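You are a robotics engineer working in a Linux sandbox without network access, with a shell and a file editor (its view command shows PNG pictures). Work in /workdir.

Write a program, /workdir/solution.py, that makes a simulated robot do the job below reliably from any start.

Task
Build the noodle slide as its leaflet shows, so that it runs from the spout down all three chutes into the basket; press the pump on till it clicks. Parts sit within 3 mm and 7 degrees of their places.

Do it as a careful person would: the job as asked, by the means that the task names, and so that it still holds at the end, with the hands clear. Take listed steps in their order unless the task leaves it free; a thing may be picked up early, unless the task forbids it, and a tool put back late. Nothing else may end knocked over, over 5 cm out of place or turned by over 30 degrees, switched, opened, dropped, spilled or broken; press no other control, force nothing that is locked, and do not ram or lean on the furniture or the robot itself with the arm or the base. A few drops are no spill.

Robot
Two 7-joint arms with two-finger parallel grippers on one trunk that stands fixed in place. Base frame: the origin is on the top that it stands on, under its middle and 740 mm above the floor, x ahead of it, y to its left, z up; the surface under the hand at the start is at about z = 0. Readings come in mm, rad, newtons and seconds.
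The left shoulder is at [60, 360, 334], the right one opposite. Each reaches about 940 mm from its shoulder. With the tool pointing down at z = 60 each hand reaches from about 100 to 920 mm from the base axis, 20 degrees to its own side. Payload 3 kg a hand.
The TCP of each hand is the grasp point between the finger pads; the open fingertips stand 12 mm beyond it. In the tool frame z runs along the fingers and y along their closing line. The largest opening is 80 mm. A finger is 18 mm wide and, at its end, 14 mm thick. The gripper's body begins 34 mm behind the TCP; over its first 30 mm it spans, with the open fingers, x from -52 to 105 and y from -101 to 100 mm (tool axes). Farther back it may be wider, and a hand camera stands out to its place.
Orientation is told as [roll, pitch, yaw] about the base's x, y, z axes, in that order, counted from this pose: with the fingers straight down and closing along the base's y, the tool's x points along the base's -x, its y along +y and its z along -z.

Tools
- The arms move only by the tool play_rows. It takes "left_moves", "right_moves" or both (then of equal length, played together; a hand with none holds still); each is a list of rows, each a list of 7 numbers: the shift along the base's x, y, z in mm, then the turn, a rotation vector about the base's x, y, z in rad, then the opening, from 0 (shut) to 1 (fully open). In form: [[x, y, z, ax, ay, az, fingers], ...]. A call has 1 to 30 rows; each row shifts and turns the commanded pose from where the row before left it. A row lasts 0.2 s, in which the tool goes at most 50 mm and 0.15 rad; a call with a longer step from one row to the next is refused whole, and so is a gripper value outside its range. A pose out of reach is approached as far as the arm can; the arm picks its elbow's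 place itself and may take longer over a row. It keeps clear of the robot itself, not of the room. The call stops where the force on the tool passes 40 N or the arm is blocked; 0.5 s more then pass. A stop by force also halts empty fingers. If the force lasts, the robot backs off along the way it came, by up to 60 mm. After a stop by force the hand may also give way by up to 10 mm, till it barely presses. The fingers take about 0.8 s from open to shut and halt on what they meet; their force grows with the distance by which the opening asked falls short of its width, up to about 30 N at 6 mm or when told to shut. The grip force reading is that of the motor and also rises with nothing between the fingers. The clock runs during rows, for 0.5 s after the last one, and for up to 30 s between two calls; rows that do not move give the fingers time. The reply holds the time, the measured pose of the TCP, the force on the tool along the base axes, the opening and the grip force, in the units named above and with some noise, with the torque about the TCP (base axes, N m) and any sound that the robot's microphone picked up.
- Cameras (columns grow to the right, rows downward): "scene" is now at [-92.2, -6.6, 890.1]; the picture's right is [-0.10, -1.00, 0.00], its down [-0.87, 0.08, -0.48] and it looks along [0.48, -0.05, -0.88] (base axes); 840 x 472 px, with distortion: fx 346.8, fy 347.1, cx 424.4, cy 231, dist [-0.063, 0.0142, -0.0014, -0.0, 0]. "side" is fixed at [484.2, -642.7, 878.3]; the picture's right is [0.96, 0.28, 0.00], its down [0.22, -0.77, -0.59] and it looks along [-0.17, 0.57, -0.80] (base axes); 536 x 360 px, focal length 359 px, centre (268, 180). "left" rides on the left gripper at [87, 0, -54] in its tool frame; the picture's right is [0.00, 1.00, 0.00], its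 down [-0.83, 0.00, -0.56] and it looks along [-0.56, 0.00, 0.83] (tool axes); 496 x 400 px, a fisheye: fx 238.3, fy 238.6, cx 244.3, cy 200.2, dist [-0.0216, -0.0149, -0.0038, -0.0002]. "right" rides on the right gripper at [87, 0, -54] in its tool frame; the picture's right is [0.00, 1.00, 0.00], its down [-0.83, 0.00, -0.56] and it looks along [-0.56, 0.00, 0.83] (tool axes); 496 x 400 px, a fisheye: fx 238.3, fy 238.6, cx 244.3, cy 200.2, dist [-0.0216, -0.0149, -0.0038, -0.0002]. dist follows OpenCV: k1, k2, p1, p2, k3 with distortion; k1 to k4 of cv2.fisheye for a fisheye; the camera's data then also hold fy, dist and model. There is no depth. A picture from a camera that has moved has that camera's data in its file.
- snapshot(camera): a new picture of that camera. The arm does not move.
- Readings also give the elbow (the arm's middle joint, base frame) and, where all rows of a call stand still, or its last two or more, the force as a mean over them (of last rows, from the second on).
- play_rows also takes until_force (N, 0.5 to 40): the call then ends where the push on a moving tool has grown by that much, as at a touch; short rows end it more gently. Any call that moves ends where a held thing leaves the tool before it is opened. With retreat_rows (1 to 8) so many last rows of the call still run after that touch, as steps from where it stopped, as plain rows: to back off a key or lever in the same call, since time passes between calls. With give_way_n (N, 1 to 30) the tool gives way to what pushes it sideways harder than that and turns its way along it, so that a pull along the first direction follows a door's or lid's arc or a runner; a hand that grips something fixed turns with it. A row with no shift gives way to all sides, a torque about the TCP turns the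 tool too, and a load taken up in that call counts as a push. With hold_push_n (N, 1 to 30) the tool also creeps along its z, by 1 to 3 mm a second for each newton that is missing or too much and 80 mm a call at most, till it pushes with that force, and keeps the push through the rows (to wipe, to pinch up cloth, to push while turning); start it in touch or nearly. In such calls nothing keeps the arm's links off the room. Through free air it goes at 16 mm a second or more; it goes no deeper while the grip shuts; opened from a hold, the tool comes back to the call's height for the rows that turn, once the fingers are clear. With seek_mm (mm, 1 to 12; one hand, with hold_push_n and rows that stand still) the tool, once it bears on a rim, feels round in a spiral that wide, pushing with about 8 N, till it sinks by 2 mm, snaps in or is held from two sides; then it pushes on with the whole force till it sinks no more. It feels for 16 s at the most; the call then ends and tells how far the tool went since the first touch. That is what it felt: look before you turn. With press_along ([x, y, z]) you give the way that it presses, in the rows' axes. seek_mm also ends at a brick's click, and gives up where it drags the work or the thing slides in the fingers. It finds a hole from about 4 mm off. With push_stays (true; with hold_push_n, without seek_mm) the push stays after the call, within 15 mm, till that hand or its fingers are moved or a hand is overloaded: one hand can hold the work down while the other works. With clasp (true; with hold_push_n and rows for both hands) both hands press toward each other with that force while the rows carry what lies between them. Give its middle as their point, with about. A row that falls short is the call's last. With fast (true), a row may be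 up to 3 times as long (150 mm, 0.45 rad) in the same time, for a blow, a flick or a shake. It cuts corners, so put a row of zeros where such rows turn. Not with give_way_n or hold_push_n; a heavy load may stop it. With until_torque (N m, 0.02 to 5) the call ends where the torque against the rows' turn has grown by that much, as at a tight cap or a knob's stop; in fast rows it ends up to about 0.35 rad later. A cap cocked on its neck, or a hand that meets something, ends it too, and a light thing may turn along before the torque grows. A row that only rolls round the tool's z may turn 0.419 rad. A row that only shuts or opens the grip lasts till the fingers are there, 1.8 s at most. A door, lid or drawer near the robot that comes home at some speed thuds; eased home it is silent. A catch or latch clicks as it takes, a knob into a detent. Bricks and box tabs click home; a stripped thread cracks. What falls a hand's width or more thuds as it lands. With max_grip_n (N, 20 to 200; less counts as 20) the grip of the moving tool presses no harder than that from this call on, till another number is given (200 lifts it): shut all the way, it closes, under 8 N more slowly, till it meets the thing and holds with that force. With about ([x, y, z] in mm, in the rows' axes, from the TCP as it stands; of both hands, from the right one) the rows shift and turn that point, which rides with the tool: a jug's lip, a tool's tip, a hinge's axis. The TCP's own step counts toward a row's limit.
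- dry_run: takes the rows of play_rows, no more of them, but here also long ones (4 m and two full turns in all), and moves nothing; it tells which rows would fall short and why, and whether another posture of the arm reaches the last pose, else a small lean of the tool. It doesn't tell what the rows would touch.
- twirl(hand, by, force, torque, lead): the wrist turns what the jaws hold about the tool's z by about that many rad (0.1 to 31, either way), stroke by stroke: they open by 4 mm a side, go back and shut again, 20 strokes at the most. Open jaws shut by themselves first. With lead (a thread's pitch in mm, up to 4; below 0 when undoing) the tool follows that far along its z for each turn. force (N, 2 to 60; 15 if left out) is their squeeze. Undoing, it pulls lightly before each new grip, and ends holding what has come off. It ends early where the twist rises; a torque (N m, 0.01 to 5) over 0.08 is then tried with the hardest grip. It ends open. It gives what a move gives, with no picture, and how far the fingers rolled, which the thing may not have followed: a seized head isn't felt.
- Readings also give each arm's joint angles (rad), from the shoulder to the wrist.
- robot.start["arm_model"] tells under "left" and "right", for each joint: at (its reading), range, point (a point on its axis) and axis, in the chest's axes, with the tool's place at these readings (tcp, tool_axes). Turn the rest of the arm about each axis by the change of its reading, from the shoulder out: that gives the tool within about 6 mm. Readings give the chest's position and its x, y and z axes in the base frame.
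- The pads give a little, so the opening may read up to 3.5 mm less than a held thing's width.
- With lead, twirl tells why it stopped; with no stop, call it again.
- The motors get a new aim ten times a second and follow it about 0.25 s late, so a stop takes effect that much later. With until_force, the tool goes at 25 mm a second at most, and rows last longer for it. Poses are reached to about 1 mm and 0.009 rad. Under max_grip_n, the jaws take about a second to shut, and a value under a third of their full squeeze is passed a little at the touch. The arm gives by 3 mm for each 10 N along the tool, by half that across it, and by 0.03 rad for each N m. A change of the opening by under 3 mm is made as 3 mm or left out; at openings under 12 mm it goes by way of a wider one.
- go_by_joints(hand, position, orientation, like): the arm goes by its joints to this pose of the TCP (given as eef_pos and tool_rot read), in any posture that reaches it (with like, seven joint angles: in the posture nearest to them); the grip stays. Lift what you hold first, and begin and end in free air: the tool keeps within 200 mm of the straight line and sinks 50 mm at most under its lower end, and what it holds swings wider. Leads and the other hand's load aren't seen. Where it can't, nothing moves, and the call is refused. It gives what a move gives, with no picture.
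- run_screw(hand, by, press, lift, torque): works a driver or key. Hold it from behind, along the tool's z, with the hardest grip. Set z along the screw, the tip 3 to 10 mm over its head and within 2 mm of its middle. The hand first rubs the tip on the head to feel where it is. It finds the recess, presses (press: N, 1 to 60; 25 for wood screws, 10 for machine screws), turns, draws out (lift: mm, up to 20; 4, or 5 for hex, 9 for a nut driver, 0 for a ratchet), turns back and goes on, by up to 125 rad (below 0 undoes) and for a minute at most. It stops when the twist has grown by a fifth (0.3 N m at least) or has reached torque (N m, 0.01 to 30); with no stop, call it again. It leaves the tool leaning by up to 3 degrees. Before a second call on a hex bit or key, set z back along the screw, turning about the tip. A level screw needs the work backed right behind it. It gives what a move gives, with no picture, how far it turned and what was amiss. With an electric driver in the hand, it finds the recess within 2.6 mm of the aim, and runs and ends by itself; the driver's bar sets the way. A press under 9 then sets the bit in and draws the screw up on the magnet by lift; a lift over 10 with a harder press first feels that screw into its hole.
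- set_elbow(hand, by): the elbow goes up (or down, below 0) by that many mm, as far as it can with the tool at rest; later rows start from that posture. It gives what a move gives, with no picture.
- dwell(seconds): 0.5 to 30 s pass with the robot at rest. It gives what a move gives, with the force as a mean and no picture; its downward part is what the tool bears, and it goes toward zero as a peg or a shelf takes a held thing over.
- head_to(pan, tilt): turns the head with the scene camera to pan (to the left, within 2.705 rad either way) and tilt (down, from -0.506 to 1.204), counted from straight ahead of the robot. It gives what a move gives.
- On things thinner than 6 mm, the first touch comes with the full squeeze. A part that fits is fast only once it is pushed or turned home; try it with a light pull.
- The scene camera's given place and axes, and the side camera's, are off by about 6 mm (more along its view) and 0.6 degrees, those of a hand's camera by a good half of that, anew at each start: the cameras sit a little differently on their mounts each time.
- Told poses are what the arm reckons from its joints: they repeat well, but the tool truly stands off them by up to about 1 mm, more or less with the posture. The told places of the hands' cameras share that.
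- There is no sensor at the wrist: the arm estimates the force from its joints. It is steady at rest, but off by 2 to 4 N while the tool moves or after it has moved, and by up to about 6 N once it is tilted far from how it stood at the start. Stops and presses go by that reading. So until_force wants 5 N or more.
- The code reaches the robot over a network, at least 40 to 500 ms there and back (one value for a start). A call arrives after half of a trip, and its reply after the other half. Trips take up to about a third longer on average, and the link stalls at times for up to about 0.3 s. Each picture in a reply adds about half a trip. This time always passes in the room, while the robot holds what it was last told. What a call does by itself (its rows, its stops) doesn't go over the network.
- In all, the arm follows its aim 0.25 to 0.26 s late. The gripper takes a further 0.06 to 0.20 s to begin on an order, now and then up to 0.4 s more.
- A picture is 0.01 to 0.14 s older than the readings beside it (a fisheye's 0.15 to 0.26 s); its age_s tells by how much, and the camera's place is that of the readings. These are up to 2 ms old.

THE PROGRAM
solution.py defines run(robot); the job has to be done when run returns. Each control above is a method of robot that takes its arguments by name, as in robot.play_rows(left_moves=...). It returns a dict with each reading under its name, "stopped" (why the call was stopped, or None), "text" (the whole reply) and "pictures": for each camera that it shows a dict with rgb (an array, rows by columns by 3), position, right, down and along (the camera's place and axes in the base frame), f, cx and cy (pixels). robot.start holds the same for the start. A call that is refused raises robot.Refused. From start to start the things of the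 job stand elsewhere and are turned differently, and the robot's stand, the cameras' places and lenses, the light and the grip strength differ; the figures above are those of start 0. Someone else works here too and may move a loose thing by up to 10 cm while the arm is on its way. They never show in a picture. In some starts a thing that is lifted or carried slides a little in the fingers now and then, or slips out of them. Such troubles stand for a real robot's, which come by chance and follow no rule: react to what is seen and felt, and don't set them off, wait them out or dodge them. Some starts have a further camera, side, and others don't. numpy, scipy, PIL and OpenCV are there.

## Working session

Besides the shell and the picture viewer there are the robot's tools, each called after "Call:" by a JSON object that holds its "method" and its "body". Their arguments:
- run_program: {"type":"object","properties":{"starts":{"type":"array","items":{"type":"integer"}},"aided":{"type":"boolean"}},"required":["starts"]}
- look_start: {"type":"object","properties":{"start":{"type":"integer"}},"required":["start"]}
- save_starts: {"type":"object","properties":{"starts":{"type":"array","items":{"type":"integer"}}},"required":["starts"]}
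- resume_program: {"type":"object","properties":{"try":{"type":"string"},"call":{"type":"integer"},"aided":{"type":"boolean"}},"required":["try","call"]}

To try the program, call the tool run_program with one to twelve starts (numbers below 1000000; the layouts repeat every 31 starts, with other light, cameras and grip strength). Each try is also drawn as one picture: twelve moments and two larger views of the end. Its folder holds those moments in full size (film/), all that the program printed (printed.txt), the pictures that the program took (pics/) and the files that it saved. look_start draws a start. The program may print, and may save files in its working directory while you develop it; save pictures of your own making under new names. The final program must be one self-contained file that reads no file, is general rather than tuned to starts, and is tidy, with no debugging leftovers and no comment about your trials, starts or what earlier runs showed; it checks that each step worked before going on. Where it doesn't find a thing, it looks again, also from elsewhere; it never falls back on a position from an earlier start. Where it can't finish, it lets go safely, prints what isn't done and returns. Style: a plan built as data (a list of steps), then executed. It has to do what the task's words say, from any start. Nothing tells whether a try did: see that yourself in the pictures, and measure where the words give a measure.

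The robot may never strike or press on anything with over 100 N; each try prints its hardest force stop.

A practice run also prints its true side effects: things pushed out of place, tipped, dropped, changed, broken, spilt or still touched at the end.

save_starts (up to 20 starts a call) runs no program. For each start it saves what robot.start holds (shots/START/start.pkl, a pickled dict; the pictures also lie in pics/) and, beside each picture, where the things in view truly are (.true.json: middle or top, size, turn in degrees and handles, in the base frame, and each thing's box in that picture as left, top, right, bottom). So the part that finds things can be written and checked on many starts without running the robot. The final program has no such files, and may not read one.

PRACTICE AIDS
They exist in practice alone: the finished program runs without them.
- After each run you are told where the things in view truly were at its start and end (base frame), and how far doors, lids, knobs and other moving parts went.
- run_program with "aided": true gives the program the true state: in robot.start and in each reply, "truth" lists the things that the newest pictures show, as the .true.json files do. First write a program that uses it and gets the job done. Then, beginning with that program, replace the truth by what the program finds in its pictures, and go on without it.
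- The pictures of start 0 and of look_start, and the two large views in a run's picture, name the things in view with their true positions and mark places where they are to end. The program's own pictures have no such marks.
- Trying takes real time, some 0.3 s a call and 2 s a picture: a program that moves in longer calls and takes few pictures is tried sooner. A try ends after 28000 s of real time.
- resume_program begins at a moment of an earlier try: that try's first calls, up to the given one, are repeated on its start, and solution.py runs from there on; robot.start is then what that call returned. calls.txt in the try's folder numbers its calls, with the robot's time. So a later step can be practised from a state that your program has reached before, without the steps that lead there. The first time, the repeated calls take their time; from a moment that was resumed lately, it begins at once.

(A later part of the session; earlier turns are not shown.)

```bash
cd /workdir && cat src/j_shop.py
```

```text
# ---------------------------------------------------------------------------
# What is known about the workplace, and how the hands get about in it
# ---------------------------------------------------------------------------

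LEVELS = (0.0, BASIN_FLOOR, 8.0)    # what a part can stand on: the table, the basin, a board
UNSEEN_TOP = 170.0      # no part stands higher on the table than this
PARTS_REACH = 640.0     # the parts lie up to this far to either side of the basin
BOARD = 400.0           # parts on one board lie within this of each other
BOARDS_END = 530.0      # farther ahead the table is bare, and free of the boards' pegs
SEARCHED = ((370, 0), (220, -280), (220, 280), (500, -280), (500, 280), (170, 0), (560, 0), (350, -480), (350, 480))

LENIENT = 2.0           # where a thing is known to be about there, its edges tell more than its colour

# How a part may have slipped in the fingers, as (mm down, mm along the tool's axes, degrees about them). They are tried
# in rounds, each with how likely it is and with the likeness at which no further round is needed.
SLIPS = ((1.0, 2 * CONVINCING, [(0, 0 * X, 0 * Y)]),
         (0.87, CERTAIN, [(sunk, 0 * X, pitch * Y) for sunk in (0, 6, 12, 18) for pitch in (0, 12, -12, 28, -28)][1:]
          + [(0, 0 * X, swing) for swing in (4 * X, -4 * X, 5 * Z, -5 * Z)]),
         (0.75, CONVINCING, [(0, x * X + z * Z, pitch * Y) for x in (0, -8, 8) for z in (0, 8, 16, -8)
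                             for pitch in (0, 20, -20, 42, -42, 65, -65)]))


@dataclass
class Hold:
    hand: str
    part: Thing
    grasp: Grasp
    source: np.ndarray      # where the part was taken from
    doubtful: bool          # the holding hand's camera does not tell enough of how it sits
    in_the_way: bool        # it was taken only to be put aside
    troubles: int = 0


def viewpoint(target, distance, yaw, elevation):
    """The tool pose from which the hand's camera looks at a point."""
    tool = turn(Z, yaw) @ turn(Y, elevation - 56) @ FINGERS_DOWN
    camera = tool @ CAMERA_ON_TOOL
    return shift(np.asarray(target) - camera[:3, 2] * distance - place_of(camera)) @ tool


def is_at(part, seat):
    """Whether a part is in this seat, leaving aside how a round one is turned."""
    distance, angle = gap_between(seat, part.pose)
    return distance < 2.5 and tilt_of(part.pose) < 4 and (part.kind.round_body or angle < 6)


class Shop:
    def __init__(self, rig):
        self.rig = rig
        self.basin = None
        self.loose = []
        self.stacks = {site: [] for site in (*POSTS, "ring")}
        self.floor = UNSEEN_TOP
        self.hold = None
        self.failed = []        # poses at which a grasp or a hand-over went wrong, and how near (mm, degrees) is as bad
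        self.surprises = []     # pictures that did not show what was expected
        self.strays = []        # loose parts that are only about where they are booked
        self.leads = []         # missing things as they were last seen, or faintly seen

    @property
    def middle(self):
        return self.basin.middle[1] if self.basin else 0.0

    @property
    def built(self):
        return [part for stack in self.stacks.values() for part in stack]

    @property
    def top(self):
        return max(thing.skin[:, 2].max() for thing in (self.basin, *self.built))

    @property
    def free_hands(self):
        return [hand for hand in SIDE if not (self.hold and self.hold.hand == hand)]

    def things(self, *without):
        return [thing for thing in (self.basin, *self.built, *self.loose, self.hold and self.hold.part)
                if thing is not None and thing not in without]

    def missing(self, kind):
        return kind.count - sum(thing.kind is kind for thing in self.things())

    def lodged(self):
        """The loose parts that lie in or on the slide."""
        return [part for part in self.loose if (np.abs(apply(inv(self.basin.pose), part.middle)[:2]) < BASIN_RIM).all()]

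    def neighbours(self, part):
        """What can be taken away around a part, nearest first."""
        tops = [stack[-1] for stack in self.stacks.values() if stack and not stack[-1].clicked]
        outline = cKDTree(part.skin[:, :2])
        gaps = {other: outline.query(other.skin[:, :2])[0].min() for other in self.loose + tops
                if other is not part and other.kind in PARTS}
        return sorted((other for other in gaps if gaps[other] < 100), key=gaps.get)

    def remove(self, part):
        for parts in (self.loose, *self.stacks.values()):
            if part in parts:
                parts.remove(part)

    def stance(self, hand):
        stance = Stance(hand, self.rig.tool(hand), self.rig.posture(hand), self.rig.width(hand))
        if hand not in self.free_hands:
            stance.load = load_of(self.hold.part.kind, self.hold.grasp)
        return stance

    def resting(self, hand):
        tool = shift(380, SIDE[hand] * max(450, SIDE[hand] * self.middle + 420), 450) @ FINGERS_DOWN
        return Stance(hand, tool, self.rig.arms[hand].postures(tool, (0.0,))[0][0, 0])

    def room(self, hand, without=None, other=None):
        bounds = np.array([[-300, min(-620, self.middle - 620)], [780, self.middle + 640]])
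        things = self.things(without, self.hold and self.hold.part)
        return Room(self.rig, hand, things, other or self.stance(OTHER[hand]), bounds, self.floor)

    def seats(self, step):
        """The poses in which the step's part is in its place."""
        if step.site == "ring":
            return [self.basin.pose @ shift(*RING, BASIN_FLOOR) @ turn(Z, yaw) for yaw in range(0, 360, 30)]
        top = self.basin.pose @ shift(*POSTS[step.site][1:], POST_TOP)
        for below in self.stacks[step.site][:step.level]:
            top = below.pose @ shift(0, 0, below.kind.top)
        return [top @ turn(Z, heading) for heading in step.headings]

    def spots(self, part, source):
        """Poses at the roomiest places in which a part can be put aside, upright or as it lay at its source."""
        others = cKDTree(np.concatenate([thing.skin[:, :2] for thing in self.things(part)]))
        places = np.array([(x, self.middle + side * y, LEVELS[-1])
                           for x in (280, 340, 400, 460, 570, 610) for y in (240, 300, 360, 420) for side in SIDE.values()])
        room = np.minimum(others.query(places[:, :2])[0], 90) - np.linalg.norm(places[:, :2] - [380, 0], axis=1) / 8
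        chosen, poses = [], []
        for place in places[np.argsort(-room - 40 * (places[:, 0] > BOARDS_END))]:
            if len(chosen) < 4 and all(np.linalg.norm(place - other) > 100 for other in chosen):
                chosen.append(place)
        for place, yaw, attitude in itertools.product(chosen, range(0, 360, 45), (np.eye(4), source)):
            pose = turn(Z, yaw) @ shift(-apply(attitude, part.kind.mesh.middle)) @ attitude
            poses.append(shift(place - Z * apply(pose, part.kind.mesh.corners)[:, 2].min()) @ pose)
        return [pose for pose in poses if others.query(apply(pose, part.kind.mesh.skin)[:, :2])[0].min() > 15]

    # Moving

    def go(self, hand, poses):
        stopped = self.rig.play(hand, [*poses, poses[-1]])["stopped"]
        distance, angle = gap_between(self.rig.tool(hand), poses[-1])
        if stopped or distance > 5 or angle > 3:
            raise Trouble(f"the {hand} hand ended {distance:.0f} mm and {angle:.0f} degrees short ({stopped})")

    def climb(self, hand):
        """Takes a hand up above everything. Where no clear way is known, it feels its way straight up."""
        rig = self.rig
        if rig.tool(hand)[2, 3] < HIGH - 10 and (way := self.room(hand).escape(self.stance(hand))):
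            rig.play(hand, way[0])
        if rig.tool(hand)[2, 3] < HIGH - 70:
            note("   blind climb", hand, rig.tool(hand), rig.posture(hand))  #DEV
            rig.slide(hand, raised(rig.tool(hand), HIGH - rig.tool(hand)[2, 3]), 5, until_force=15)
        if rig.tool(hand)[2, 3] < HIGH / 2:
            raise Trouble(f"the {hand} hand can't get up")

    def rest(self, hand):
        """Takes a hand up and to its resting place, if need be in stages."""
        rig, arm, resting = self.rig, self.rig.arms[hand], self.resting(hand)
        if np.abs(rig.posture(hand) - resting.q).max() < 0.3 and max(gap_between(rig.tool(hand), resting.tool)) < 8:
            return
        self.climb(hand)
        for share in (0.5, 0.25, 0.5, 0.1, 0.3, 0.5):
            if rig.jump(hand, resting.tool, resting.q):
                return
            q = rig.posture(hand) + share * (resting.q - rig.posture(hand))
            stage = raised(arm.tools(q)[0], max(0.0, HIGH + 50 - arm.tools(q)[0, 2, 3]))
            if not rig.jump(hand, stage, arm.solve(q, stage, 20)[0][0]):
                rig.slide(hand, shift(share * (place_of(resting.tool) - place_of(rig.tool(hand)))) @ rig.tool(hand))
        if gap_between(rig.tool(hand), resting.tool)[0] > 100:
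            raise Trouble(f"the {hand} hand does not get to its resting place")

    def travel(self, hand, goal, q):
        """Brings a hand to a pose, if there is a clear way. An empty one takes up the posture q on the way."""
        room, stance = self.room(hand), self.stance(hand)
        way = room.path(stance, goal, q)
        if hand in self.free_hands and (way is None or np.abs(way[1].q - q).max() > 0.4):
            above = room.escape(Stance(hand, goal, q, stance.opening))
            if above:
                self.climb(hand)
                jumped = self.rig.jump(hand, above[0][-1], above[1])
                way = ([*above[0][::-1], goal], None) if jumped else room.path(self.stance(hand), goal, q)
        if way:
            self.go(hand, way[0])
        return way is not None

    def withdraw(self, hand):
        """Takes a hand to its resting place, by a planned way if there is one."""
        resting = self.resting(hand)
        if not self.travel(hand, resting.tool, resting.q):
            self.rest(hand)

    # Looking over the table

    def look_from(self, hand, tools):
        """A picture from the first of the poses that the hand can get to, as a list; empty if there is none."""
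        room, stance = self.room(hand), self.stance(hand)
        for tool in tools:
            postures = room.postures(tool, stance.opening, stance.q)
            if postures and room.is_clear(stance, [tool], ROOMY) and self.travel(hand, tool, postures[0][1]):
                return [self.rig.look(hand)]
        return []

    def look_at(self, hand, target, distance, yaw, elevation):
        swings = (0, 20, -20, 40, -40, 70, -70)
        return self.look_from(hand, [viewpoint(target, distance, yaw + swing, elevation) for swing in swings])

    def look_over(self, hand):
        """Pictures of the basin and of the table on this hand's side of it."""
        side, centre = SIDE[hand], place_of(self.basin.pose)
        y = centre[1] + side * 310
        self.rest(OTHER[hand])
        sights = ((centre, 320, -75 * side, 60), (centre + 60 * X, 380, 0, 75), (centre, 320, 50 * side, 60),
                  ((350, y + 50 * side, 20), 340, 60 * side, 58), ((430, y, 20), 340, 0, 62),
                  ((300, y, 20), 380, 0, 90), ((330, y, 20), 340, -150 * side, 60))
        return [view for sight in sights for view in self.look_at(hand, *sight)]

    def look_around(self, target, distance, count=4):
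        """Pictures of a place from several sides."""
        views = []
        for hand in sorted(self.free_hands, key=lambda hand: -SIDE[hand] * (target[1] - self.middle)):
            tools = [viewpoint(target, distance, -yaw * SIDE[hand], elevation) for elevation in (60, 85, 48)
                     for yaw in (-90, -60, -30, 0, 30, 60, 90, 120, 150, 180, -150, -120)]
            while len(views) < count and tools:
                self.rest(OTHER[hand])
                new = self.look_from(hand, tools := [tool for tool in tools if all(
                    np.linalg.norm(place_of(tool @ CAMERA_ON_TOOL) - view.eye) > 0.55 * distance for view in views)])
                views, tools = views + new, tools if new else []
        return views

    def find_basin(self):
        for pan, aside in ((0.25, 0), (0.0, 150), (0.55, 150), (-0.4, 0)):
            for hand in SIDE:
                tool = shift(-aside, 0, aside / 2) @ self.resting(hand).tool
                self.climb(hand)
                self.rig.jump(hand, tool, self.rig.arms[hand].postures(tool, (0.0,))[0][0, 0])
            self.rig.call("head_to", pan=pan, tilt=1.1)
            for _, basin in find(BASIN, [self.rig.look("scene")], [], (200, -300), (520, 450), 1):
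                return basin
        raise Trouble("the basin is not to be seen")

    def survey(self):
        """Finds the basin, the leaflet and the parts, and how the hands' cameras sit on their mounts."""
        self.basin, self.loose = None, []
        self.basin = self.find_basin()
        views = [view for hand in SIDE for view in self.look_over(hand)]
        self.basin = best_fit(BASIN, [self.basin.pose, self.basin.pose @ turn(Z, 180)], views, [], (14, 10, 7, 5))[1]
        self.calibrate(views, (12, 9, 7, 5, 4, 3, 2, 2))
        self.find_missing(views, CERTAIN)
        self.calibrate(views, (3, 2, 2))
        self.search()

    def calibrate(self, views, reaches):
        fit([self.basin], views, self.things(self.basin), reaches, upright_tie(self.basin, 0.2, 0.1),
            [self.rig.mounts[hand] for hand in SIDE])
        note("basin", self.basin.pose, likeness(self.basin, views, []), *self.rig.mounts.values())  #DEV

    def find(self, kind, views, wanted, perched):
        """Looks all over the table and, for perched parts, on the slide: a list of (likeness, thing), best first."""
        x, reach = ((500, 750), 250) if kind is LEAFLET else ((60, 680), PARTS_REACH)
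        feet = [Thing(FOOT, shift(*arm.shoulder[:2], 0)) for arm in self.rig.arms.values() if kind is RISER]
        known, centre = self.things() + feet, self.basin.middle[:2]
        found = find(kind, views, known, *np.column_stack([x, centre[1] + np.array([-reach, reach])]), wanted)
        if perched and kind in PARTS:
            found += find(kind, views, known, centre - 170, centre + 170, wanted, self.top)
        for lead in self.leads:
            if lead.kind is kind and kind in PARTS:
                found += seen_near(kind, [lead.pose], views, known, 5.0)
        return sorted(found, key=lambda entry: -entry[0])

    def find_missing(self, views, least, perched=False):
        """Enters the missing things that enough of the views show with this likeness. Fainter ones are leads."""
        for kind in filter(self.missing, (LEAFLET, *PARTS)):
            for score, thing in self.find(kind, views, self.missing(kind), perched):
                if not self.missing(kind) or any(overlaps(thing, other) for other in self.loose):
                    continue
                count = len(witnesses(thing, self.things()))
                if count < 2 or score < (least if count > 2 else STRIKING):
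                    note("faint", kind.name, thing.pose, score, count)  #DEV
                    self.leads.append(thing)
                else:
                    self.loose.append(thing)
                    if kind in PARTS:
                        self.refine(thing, thing.views)

    def seen_in_place(self, thing, views):
        """Whether the views show a thing where it is believed to be; None where too few of them look there."""
        others = self.things(thing)
        close = nearest_views([v for v in views if not hidden_by(others, v.eye, thing.middle[None])[0]], thing.middle, 4)
        if len(close) < 2:
            return None
        seen = fit_near(thing.kind, thing.pose, close, others, (3, 2, 2), [0.4, 0.4, 0.4, 1, 1, 1])
        return likeness(seen, close, others) > CONVINCING

    def forget(self, part):
        self.remove(part)
        self.leads.append(part)

    def take_stock(self, views):
        """Drops from the books what the views show to be gone, and looks in them for all that is missing."""
        centre = self.basin.middle
        close = [view for view in nearest_views(views, centre, 5) if np.linalg.norm(view.eye - centre) < 520]
        if len(close) > 1 and not self.follow_basin(close):
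            for _, found in find(BASIN, close, [], centre[:2] - 130, centre[:2] + 130, 1):
                self.move_basin(found.pose)
                self.follow_basin(close)
        seen = {part: self.seen_in_place(part, views) for part in self.loose if part.kind in PARTS}
        gone = [part for part in seen if seen[part] is False]
        note("gone", *(p.kind.name for p in gone), *(p.pose for p in gone)) if gone else None  #DEV
        for part in seen:       # a board takes along all that is on it
            if not seen[part] and any(np.linalg.norm(part.middle - other.middle) < BOARD for other in gone):
                self.forget(part)
        self.find_missing(views, CONVINCING, perched=len(close) > 1)
        for stack in self.stacks.values():
            if stack and not self.missing(stack[-1].kind) and self.seen_in_place(stack[-1], views) is False:
                self.recheck_top(stack, views)

    def recheck_top(self, stack, views):
        """Books a stack's top part as loose if the views clearly show it out of its place."""
        top = stack.pop()
        note("doubted", top.kind.name, top.pose)  #DEV
        for score, part in self.find(top.kind, views, 1, perched=True)[:1]:
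            if score > CERTAIN and not is_at(part, top.pose):
                note("come off", part.kind.name, part.pose)  #DEV
                self.loose.append(part)
                return
        stack.append(top)

    def look_into(self, place):
        """Pictures of a place on the table, or of the slide if that stands there."""
        if np.linalg.norm(place[:2] - self.basin.middle[:2]) < 150:
            return self.look_around(np.array([*place[:2], self.top / 2]), 260 + self.top / 3)
        return self.look_around(np.array([*place[:2], 20]), 320)

    def search(self):
        """Looks from more places for as long as something is missing, first where it was last seen."""
        self.floor, visited = UNSEEN_TOP, []
        while True:
            places = [lead.middle[:2] for lead in self.leads if self.missing(lead.kind)]
            places += [np.array([x, self.middle + y]) for x, y in SEARCHED if any(map(self.missing, (LEAFLET, *PARTS)))]
            places = [place for place in places if all(np.linalg.norm(place - earlier) > 90 for earlier in visited)]
            if not places:
                break
            note("search", places[0], *(k.name for k in (LEAFLET, *PARTS) if self.missing(k)))  #DEV
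            visited.append(places[0])
            self.take_stock(self.look_into(places[0]))
        self.floor, self.leads = FLOOR, []

    def look_again(self, place):
        """Finds out what has moved near a place."""
        for hand in SIDE:
            self.climb(hand)
        self.floor = UNSEEN_TOP
        views, self.surprises = self.surprises + self.look_into(place), []
        for part in self.strays:
            self.forget(part)
        self.strays = []
        self.take_stock(views)
        self.search()

    # Looking closely

    def refine(self, part, views):
        """Fits a loose part to all views of it, and stands it straight where they allow that."""
        others = self.things(part)
        part.pose = best_rival(part, views, others, (3, 2))[1].pose
        least, middle = 0.85 * likeness(part, views, others), part.middle
        for level in LEVELS if tilt_of(part.pose) < 20 and part.pose[2, 3] < 16 else ():
            straight = Thing(part.kind, upright(*middle[:2], level, yaw_of(part.pose)) @ shift(*-part.kind.mesh.middle[:2], 0))
            fit([straight], views, others, (4, 3, 2, 2), upright_tie(straight, level, 0.15))
            if (score := likeness(straight, views, others)) > least:
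                least, part.pose = score, straight.pose
        note(part.kind.name, part.pose, likeness(part, views, others), len(views))  #DEV

    def move_basin(self, pose):
        move = pose @ inv(self.basin.pose)
        for thing in (self.basin, *self.built):
            thing.pose = move @ thing.pose

    def slide(self):
        """The basin and all that is built on it, as one thing."""
        sheets = [(colour, apply(inv(self.basin.pose) @ thing.pose, grid))
                  for thing in (self.basin, *self.built) for colour, grid in thing.kind.mesh.sheets]
        return Thing(replace(BASIN, mesh=Mesh(*sheets, spacing=3.5)), self.basin.pose)

    def follow_basin(self, views):
        """Follows the basin, and what is built on it, to where the views show it close by. Tells whether they do."""
        slide, others, tried = self.slide(), self.things(self.basin, *self.built), []
        for x, y in ((0, 0), (7, 0), (-7, 0), (0, 7), (0, -7)):
            guess = upright(*place_of(slide.pose)[:2] + [x, y], 0, yaw_of(slide.pose))
            seen = fit_near(slide.kind, guess, views, others, (5, 3, 2, 2), [20, 20, 0.7, 0.15, 0.15, 10])
            tried.append((edge_support(seen, views, others) * (0.87 if x or y else 1.0), seen.pose))
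        score, pose = max(tried, key=lambda entry: entry[0])
        note("   basin seen", inv(self.basin.pose) @ pose, score)  #DEV
        if score > CONVINCING:
            self.move_basin(pose)
        return score > CONVINCING

    def sight_basin(self, view):
        if not self.follow_basin([view]):
            raise Trouble("the basin is not where it was")

    def sight_loose(self, part, view):
        """Checks that a loose part is still where it was, and adds the view to those of it."""
        others = self.things(part)
        seen = fit_near(part.kind, part.pose, [view], others, (6, 4, 3, 2), [1, 1, 1, 3, 3, 3])
        score = likeness(seen, [view], others, LENIENT)
        aside = np.cross(seen.middle - part.middle, unit(part.middle - view.eye))
        note("   loose seen", inv(part.pose) @ seen.pose, score, np.linalg.norm(aside))  #DEV
        if score < CONVINCING or np.linalg.norm(aside) > 2.5:
            self.strays.append(part)
            self.surprises.append(view)
            raise Trouble(f"the {part.kind.name} is not where it was")
        part.views = [view, *part.views[:5]]
        self.refine(part, part.views)

    def is_held(self):
        return self.rig.asked[self.hold.hand] == 0 and self.rig.width(self.hold.hand) > max(1.0, self.hold.grasp.width / 3)

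    def sight_held(self, *views):
        """Finds how the part now sits in the fingers. Tells whether it is seen there."""
        hold, tool = self.hold, self.rig.tool(self.hold.hand)
        part, others = hold.part, self.things(hold.part)
        part.pose = tool @ inv(hold.grasp.tool)
        pads, tried = tool @ shift(0, 0, PAD_MIDDLE), []
        for odds, enough, slips in SLIPS:
            for sunk, along, swing in slips:
                guess = raised(pads @ shift(along) @ spin(np.radians(swing)) @ inv(pads) @ part.pose, -sunk)
                seen = fit_near(part.kind, guess, views, others, (8, 6, 4, 3), [1.5, 1, 1.5, 3, 3, 3], pads)
                if part.kind.keyed:
                    settle_peg(seen, views, others)
                seen = fit_near(part.kind, seen.pose, views, others, (2, 2), [1.5, 1, 1.5, 3, 3, 3], pads)
                tried.append((odds * likeness(seen, views, others, LENIENT), seen.pose))
            score, pose = max(tried, key=lambda entry: entry[0])
            if score > enough and (len(tried) > 1 or gap_between(pose, part.pose)[0] < 2):
                break
        note("   held seen", inv(tool) @ pose @ inv(part.pose) @ tool, score, len(tried))  #DEV
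        if score > CONVINCING:
            part.pose, hold.grasp = pose, replace(hold.grasp, tool=inv(pose) @ tool)
        return score > CONVINCING

    def sight_placed(self, part, seat, view):
        """Finds a part that stands free over its seat, at any height on the peg. Tells whether it is seen there."""
        others = self.things(part)
        tried = [fit_near(part.kind, raised(seat, height), [view], others, (5, 4, 3, 2, 2), [0.5, 0.5, 3, 1, 1, 3])
                 for height in (0, 4, 8, 12)]
        scores = [likeness(seen, [view], others, LENIENT) for seen in tried]
        score, part.pose = max(scores), tried[np.argmax(scores)].pose
        note("   placed", inv(seat) @ part.pose, score)  #DEV
        return score > CONVINCING
```

```bash
cd /workdir && cat src/k_work.py src/l_job.py
```

```text
# ---------------------------------------------------------------------------
# Taking, passing and fitting parts
# ---------------------------------------------------------------------------

TWISTS = (0, 0, 7, -7, 14, -14)             # degrees to try where a socket does not go onto its peg
EASINGS = ((1.5, 5), (3.0, 9))              # mm down and mm of play in the fingers to try there
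NARROWLY, WIDELY = (4, 12), (35, 20)        # mm and degrees around a pose that went wrong
PUSHES = (12, 18, 25, 32, 39, 40)           # newtons to try till a part clicks


class Builder:
    def __init__(self, shop):
        self.shop, self.rig = shop, shop.rig
        self.inspected = False

    def travel(self, hand, goal, q):
        if not self.shop.travel(hand, goal, q):
            raise Trouble(f"the {hand} hand finds no clear way")

    def back_off(self, hand, grasp):
        """Opens the fingers and draws the hand back along them."""
        self.rig.fingers(hand, max(grasp.opening, self.rig.width(hand) + 4 * (self.rig.asked[hand] == 0)))
        self.rig.slide(hand, backed(self.rig.tool(hand), STAND_OFF), 10)

    # Taking

    def planners(self, step):
        """Efforts and planners, from the plainest way to get on with the step to the last resort."""
        shop, seats, lodged = self.shop, self.shop.seats(step), self.shop.lodged()
        parts = sorted((part for part in lodged or shop.loose if part.kind is step.kind),
                       key=lambda part: (tilt_of(part.pose) // 10, np.linalg.norm(part.middle - shop.basin.middle)))
        yield from itertools.product(EFFORTS, [Planner(shop, part, part.pose, seats) for part in parts])
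        yield from itertools.product(ASIDE, [Planner(shop, part, part.pose, shop.spots(part, part.pose), seats) for part in parts])
        stuck = lodged or parts
        for part in stuck + [other for part in stuck[:1] for other in shop.neighbours(part)]:
            yield from itertools.product(ANYHOW, [Planner(shop, part, part.pose, shop.spots(part, part.pose), clearing=True)])

    def choose(self, step):
        """The planner of the part that is to be taken next, and how to take it."""
        for effort, planner in self.planners(step):
            pick = planner.best_pick(effort)
            if pick:
                note("effort", planner.kind.name, "c%d" % ANYHOW.index(effort) if planner.clearing else "a" if planner.goal else EFFORTS.index(effort)) if effort is not EFFORTS[0] else None  #DEV
                return planner, pick
        self.shop.strays += [part for part in self.shop.lodged() or self.shop.loose if part.kind is step.kind]
        raise Trouble(f"no {step.kind.name} is to be {'seen' if self.shop.missing(step.kind) else 'got at'}")

    def grip(self, hand, part, grasp):
        """Goes in from the stand-off and shuts the fingers on the part."""
        tool = part.pose @ grasp.tool
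        self.rig.slide(hand, backed(tool, STAND_OFF - 10))
        stopped = self.rig.slide(hand, tool, 5, until_force=10)
        if not stopped and gap_between(self.rig.tool(hand), tool)[0] < 4:
            self.rig.fingers(hand, 0)
        note("   gripped", part.kind.name, self.rig.width(hand), grasp.width, inv(tool) @ self.rig.tool(hand), self.rig.force(hand))  #DEV
        if self.rig.asked[hand] or abs(self.rig.width(hand) - grasp.width + 1) > 3.5 + grasp.rough * grasp.width / 5:
            self.shop.failed.append((tool, NARROWLY))
            self.back_off(hand, grasp)
            raise Trouble(f"the fingers did not get hold of the {part.kind.name}")
        return replace(grasp, tool=inv(part.pose) @ self.rig.tool(hand))

    def approach(self, part, pick):
        """Brings the hand to the stand-off, and has a close look. Tells whether the pick is still good."""
        shop, hand, before = self.shop, pick.hand, part.pose
        note("pick", hand, part.pose, part.pose @ pick.grasp.tool, pick.grasp.lean)  #DEV
        shop.rest(OTHER[hand])
        self.rig.fingers(hand, pick.grasp.opening)
        shop.failed.append((before @ pick.grasp.tool, WIDELY))
        self.travel(hand, backed(before @ pick.grasp.tool, STAND_OFF), pick.q)
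        shop.failed.pop()
        if part in shop.loose:
            shop.sight_loose(part, self.rig.look(hand))
        else:
            shop.sight_basin(self.rig.look(hand))
        planned, pick.grasp = before @ pick.grasp.tool, kept_still(part.kind, pick.grasp, before, part.pose)
        distance, angle = gap_between(planned, part.pose @ pick.grasp.tool)
        return distance < 5 and angle < 10 and (not part.kind.top or abs(wrap(yaw_of(inv(before) @ part.pose), 90)) < 6)

    def take(self, step):
        for _ in range(3):
            planner, pick = self.choose(step)
            part, hand = planner.part, pick.hand
            if self.approach(part, pick):
                grasp = self.grip(hand, part, pick.grasp)
                self.shop.remove(part)
                self.shop.hold = Hold(hand, part, grasp, part.pose, part.kind.hides_socket, planner.clearing)
                self.rig.slide(hand, raised(self.rig.tool(hand), LIFT), 5, until_force=15)
                return self.check_hold()
        raise Trouble(f"the {part.kind.name} is not seen clearly")

    def check_hold(self):
        hold = self.shop.hold
        if not self.shop.is_held():
            raise Trouble(f"the {hold.part.kind.name} has slipped out of the fingers")
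        view = self.rig.look(hold.hand)
        if not self.shop.sight_held(view):
            raise Unsure(f"the {hold.part.kind.name} is not in the fingers as it should be")
        return view

    # Carrying

    def hand_over(self, plan):
        shop, rig, hold = self.shop, self.rig, self.shop.hold
        giver, taker, part, given = hold.hand, plan.taker.hand, hold.part, hold.grasp
        note("hand over", plan.meeting @ hold.grasp.tool, plan.meeting @ plan.taker.grasp.tool)  #DEV
        self.travel(giver, plan.meeting @ given.tool, plan.giver_q)
        rig.fingers(taker, plan.taker.grasp.opening)
        waiting = backed(plan.meeting @ plan.taker.grasp.tool, STAND_OFF)
        postures = [plan.taker.q, *(q for _, q in shop.room(taker).postures(waiting, plan.taker.grasp.opening))]
        if not any(shop.travel(taker, waiting, q) for q in postures):
            shop.failed.append((plan.meeting, NARROWLY))
            raise Unsure(f"the {taker} hand finds no clear way to the {giver} one")
        before = rig.tool(giver) @ inv(given.tool)
        if not (shop.is_held() and shop.sight_held(rig.look(giver), rig.look(taker))):
            raise Unsure(f"the {part.kind.name} is not in the fingers as it should be")
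        grasp = kept_still(part.kind, plan.taker.grasp, before, part.pose)
        if gap_between(part.pose @ grasp.tool, plan.meeting @ plan.taker.grasp.tool)[1] > 6 or np.linalg.norm(
                part.middle - apply(before, part.kind.mesh.middle)) > 3:
            shop.withdraw(taker)
            return
        hold.grasp, hold.hand = self.grip(taker, part, grasp), taker
        hold.doubtful = part.kind.hides_socket
        self.back_off(giver, given)
        shop.withdraw(giver)
        self.check_hold()

    def examine(self):
        """Shows the held part's foot to the other hand's camera, to learn how it sits and how its socket is turned."""
        shop, hold = self.shop, self.shop.hold
        hand, viewer, side, part = hold.hand, OTHER[hold.hand], SIDE[hold.hand], hold.part
        for x, lean in ((430, 30), (360, 15), (480, 40)):
            room, stance = shop.room(hand), shop.stance(hand)
            shown = shift(x, np.clip(shop.middle, -100, 100) + 60 * side, 330) @ turn(X, -lean * side)
            tools = [shown @ turn(Z, yaw) @ hold.grasp.tool for yaw in range(0, 360, 45)]
            options = [(cost, tool, q) for tool in tools for cost, q in room.postures(tool, stance.opening, stance.q)[:1]]
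            if any(shop.travel(hand, tool, q) for _, tool, q in sorted(options, key=lambda entry: entry[0])):
                views = shop.look_at(viewer, place_of(shown), 150, 65 * side, -25)
                seen = views and shop.is_held() and shop.sight_held(self.rig.look(hand), *views)
                shop.withdraw(viewer)
                note("   socket", seen and settle_peg(Thing(part.kind, part.pose), views, []))  #DEV
                if not part.kind.hides_socket or (seen and settle_peg(Thing(part.kind, part.pose), views, []) > CONVINCING):
                    break
                self.check_hold()
        hold.doubtful = False

    def bring(self, seats, efforts=EFFORTS, goal=(), precise=False):
        """Gets the held part over one of the seats. Tells which, or None if it finds no way."""
        shop, hold = self.shop, self.shop.hold
        shop.rest(OTHER[hold.hand])
        for _ in range(6):
            planner = Planner(shop, hold.part, hold.part.pose, seats, goal)
            plan = planner.onward(shop.stance(hold.hand), hold.grasp, efforts)
            if plan is None:
                break
            if isinstance(plan, HandOver):
                self.hand_over(plan)
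            elif precise and hold.doubtful:
                self.examine()
            else:
                note("deliver", hold.hand, plan.seat @ hold.grasp.tool)  #DEV
                self.travel(hold.hand, raised(plan.seat @ hold.grasp.tool, HOVER), plan.q)
                return plan.seat
        return None

    # Setting down

    def nearest_seat(self, step, pose):
        return min(self.shop.seats(step), key=lambda seat: gap_between(seat, pose)[1])

    def lower(self, seat):
        """Lets the held part down till it bears. Tells how high over the seat that is."""
        hold, rig = self.shop.hold, self.rig
        hand, tool = hold.hand, seat @ hold.grasp.tool
        above = raised(tool, PEG_LENGTH + 3)
        if rig.slide(hand, above, 8, until_force=15):
            raise Trouble(f"the {hold.part.kind.name} did not get over its place")
        rig.settle(hand, above)
        rig.slide(hand, raised(rig.tool(hand), -PEG_LENGTH - 4), 1.5, until_force=7)
        note("   lowered", step_between(tool, rig.tool(hand)) * [1, 1, 1, 57, 57, 57], rig.force(hand))  #DEV
        return rig.tool(hand)[2, 3] - tool[2, 3]

    def slacken(self, seat):
        """Lets a part that sticks at its peg's tip find its way down between eased fingers. Tells whether it does."""
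        shop, rig, hold = self.shop, self.rig, self.shop.hold
        hand, stuck = hold.hand, rig.tool(hold.hand)
        for depth, play in EASINGS:
            rig.slide(hand, raised(stuck, -depth), 1.5)
            rig.fingers(hand, hold.grasp.width + play)
            rig.slide(hand, raised(stuck, -depth - 1.5), 1.5)
            seen = shop.sight_placed(hold.part, seat, rig.look(hand))
            if seen and hold.part.pose[2, 3] - seat[2, 3] < 6:
                return True
        rig.slide(hand, stuck, 3)
        rig.fingers(hand, 0)
        return False

    def slip_on(self, step, seat):
        """Sets the part on its peg."""
        shop, rig, hold = self.shop, self.rig, self.shop.hold
        hand, part = hold.hand, hold.part
        for twist in TWISTS:
            shop.sight_basin(self.check_hold())
            seat = self.nearest_seat(step, seat)
            if gap_between(seat, part.pose)[1] > 30 or tilt_of(part.pose) > 8:
                raise Unsure(f"the {part.kind.name} has slid in the fingers")
            if self.lower(seat @ turn(Z, twist)) < 3 or self.slacken(seat @ turn(Z, twist)):
                return seat
            rig.slide(hand, raised(rig.tool(hand), HOVER - PEG_LENGTH), 4)
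        raise Unsure(f"the {part.kind.name} does not go onto its peg")

    def leave(self, step, seat):
        """Lets go, and checks that the part is in its place."""
        shop, hold = self.shop, self.shop.hold
        part, shop.hold = hold.part, None
        self.back_off(hold.hand, hold.grasp)
        part.pose, part.views = seat, [self.rig.look(hold.hand)]
        shop.loose.append(part)
        shop.follow_basin(part.views)
        seat = self.nearest_seat(step, seat)
        if not shop.sight_placed(part, seat, *part.views) or part.pose[2, 3] - seat[2, 3] > 4:
            shop.strays.append(part)
            raise Trouble(f"the {part.kind.name} is not in its place")
        self.enter(step, part, seat)

    def enter(self, step, part, seat):
        """Books a loose part as built."""
        shop = self.shop
        shop.loose.remove(part)
        shop.stacks[step.site].append(part)
        square = yaw_of(shop.basin.pose)
        yaw = square + wrap(yaw_of(part.pose) - square, 90 if part.kind.top else 360)
        part.pose, part.views = upright(*place_of(part.pose)[:2], seat[2, 3], yaw), []

    def put_aside(self, goal=()):
        """Sets the held part down on a free spot, if possible one from where it can be got to the goal."""
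        shop, rig, hold = self.shop, self.rig, self.shop.hold
        spots = shop.spots(hold.part, hold.source)
        spot = self.bring(spots, ASIDE, goal) if goal else None
        for retreat in (None, shop.climb, shop.withdraw):
            if spot is None and retreat:
                retreat(hold.hand)
            if spot is None:
                spot = self.bring(spots, ASIDE)
        if spot is None:
            spot = self.bring([*spots, hold.source])
        note("aside", spot)  #DEV
        hand, tool = hold.hand, rig.tool(hold.hand)
        rig.slide(hand, raised(tool, 20 - tool[2, 3] if spot is None else -HOVER - 12), 3, until_force=7)
        shop.hold, hold.part.pose = None, rig.tool(hand) @ inv(hold.grasp.tool)
        note("   set down", hold.part.pose, rig.force(hand))  #DEV
        self.back_off(hand, hold.grasp)
        if shop.room(hand).is_clear(replace(shop.stance(hand), opening=MAX_OPENING), [rig.tool(hand)], TIGHT):
            rig.fingers(hand, MAX_OPENING)
        shop.leads.append(hold.part)
        shop.look_again(hold.part.middle)

    # The kinds of step

    def fit(self, step):
        shop, self.inspected = self.shop, False
        for part, seat in itertools.product(shop.loose, shop.seats(step)):
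            if part.kind is step.kind and is_at(part, seat):
                return self.enter(step, part, seat)
        if not shop.hold:
            self.take(step)
        if shop.hold.in_the_way or shop.hold.troubles > 3 or shop.hold.part.kind is not step.kind:
            return self.put_aside()
        seat = self.bring(shop.seats(step), precise=True)
        if seat is None:
            return self.put_aside(shop.seats(step))
        return self.leave(step, self.slip_on(step, seat))

    def press(self, step):
        """Presses on the part's peg with shut fingers, harder each time, till it clicks."""
        shop, rig = self.shop, self.rig
        part = shop.stacks[step.site][step.level]
        above = raised(part.pose, part.kind.top + PEG_LENGTH + 30)
        options = []
        for hand in SIDE:
            room, stance = shop.room(hand, other=shop.resting(OTHER[hand])), shop.stance(hand)
            for tool in (above @ turn(Z, yaw) @ FINGERS_DOWN for yaw in range(0, 360, 30)):
                if room.is_clear(stance, [tool], TIGHT):
                    options += [(cost, hand, tool, q) for cost, q in room.postures(tool, stance.opening, stance.q)[:1]]
        if not options:
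            raise Trouble(f"no hand gets to the {part.kind.name}")
        _, hand, above, q = min(options, key=lambda entry: entry[0])
        shop.rest(OTHER[hand])
        self.travel(hand, above, q)
        rig.fingers(hand, 0)
        rig.settle(hand, above)
        for push in PUSHES:
            if not part.clicked:
                heard = len(rig.sounds)
                rig.slide(hand, raised(above, -42), 3 if push == PUSHES[-1] else 1.5, until_force=push)
                note("   pressed", push, rig.tool(hand)[2, 3] - above[2, 3], rig.sounds[heard:])  #DEV
                part.clicked = clicks(rig.sounds[heard:])
        rig.slide(hand, raised(above, 30), 10)
        rig.fingers(hand, MAX_OPENING)
        if not part.clicked:
            raise Trouble(f"the {part.kind.name} has not clicked")

    def inspect(self, step):
        """Looks the whole slide over, so that what has come off it is fitted again."""
        self.shop.floor = FLOOR
        self.shop.take_stock(self.shop.look_into(self.shop.basin.middle))
        self.inspected = True

    def is_done(self, step):
        if step.action == "inspect":
            return self.inspected
        parts = self.shop.stacks[step.site][step.level:]
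        return bool(parts) and (step.action == "fit" or parts[0].clicked)

    def recover(self, trouble):
        """Gets the hands clear after some trouble, and finds out how things now stand."""
        shop, rig, hold = self.shop, self.rig, self.shop.hold
        place = place_of(rig.tool(hold.hand if hold else rig.last_moved))
        if hold and not shop.is_held():
            shop.hold = None
            rig.call("dwell", seconds=3)
        if gap_between(*map(rig.tool, SIDE))[0] < 250:
            shop.withdraw(shop.free_hands[0])
        if shop.hold:
            hold.troubles, hold.doubtful = hold.troubles + 1, True
            if isinstance(trouble, Unsure) and hold.troubles < 3:
                return
            shop.withdraw(hold.hand)
            place = shop.basin.middle
        shop.look_again(place)


def clicks(sounds):
    return any(word in sound for sound in sounds for word in ("snap", "click"))


# ---------------------------------------------------------------------------
# The job, in the leaflet's order
# ---------------------------------------------------------------------------

@dataclass(frozen=True)
class Step:
    action: str
    kind: Kind = BASIN
    site: str = "all"
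    level: int = 0                          # how many parts are under it
    headings: tuple = (0, 90, 180, 270)     # degrees from the basin's x axis that it may face

    def __str__(self):
        return f"{self.action} {self.kind.name} ({self.site})"


PLAN = [
    Step("fit", DISH, "red post"),
    Step("fit", BASKET, "ring"),
    Step("fit", PUMP, "black post"),
    Step("press", PUMP, "black post"),
    Step("fit", JOINT, "first green post"),
    Step("fit", CHUTE, "first green post", 1, (180,)),
    Step("fit", JOINT, "second green post"),
    Step("fit", JOINT, "second green post", 1),
    Step("fit", CHUTE, "second green post", 2, (-90,)),
    Step("fit", JOINT, "third green post"),
    Step("fit", JOINT, "third green post", 1),
    Step("fit", JOINT, "third green post", 2),
    Step("fit", CHUTE, "third green post", 3, (0,)),
    Step("fit", RISER, "black post", 1),
    Step("fit", SPOUT, "black post", 2, (0,)),
    Step("inspect"),
]
MOST_TRIES = 20         # at any one step, recoveries included


def carry_out(builder):
    """Does the first step that is not done, for as long as there is one. Returns the steps that are left."""
    tries, trouble = collections.Counter(), None
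    while (left := [step for step in PLAN if not builder.is_done(step)]) and tries[left[0]] < MOST_TRIES:
        tries[left[0]] += 1
        try:
            if trouble:
                builder.recover(trouble)
            else:
                dump(builder.shop)  #DEV
                note("STEP", left[0], left[0].level)  #DEV
                getattr(builder, left[0].action)(left[0])
            trouble = None
        except Trouble as new:
            print(f"{left[0]}: {new}")
            note("TROUBLE", new)  #DEV
            trouble = new
    return left


def clear_hands(builder):
    """Sets down what is still held, and takes both hands away."""
    shop = builder.shop
    for _ in range(3):
        try:
            if shop.hold and shop.is_held():
                builder.put_aside()
            for hand in SIDE:
                shop.rest(hand)
                builder.rig.fingers(hand, MAX_OPENING)
            return
        except Trouble as trouble:
            print(f"clear the hands: {trouble}")


def run(robot):
    builder, left = Builder(Shop(Rig(robot))), PLAN
    try:
        builder.shop.survey()
        left = carry_out(builder)
        clear_hands(builder)
    except Trouble as trouble:
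        print(f"survey: {trouble}")
    print("Not done: " + ", ".join(map(str, left)) if left else "The slide is built.")
```

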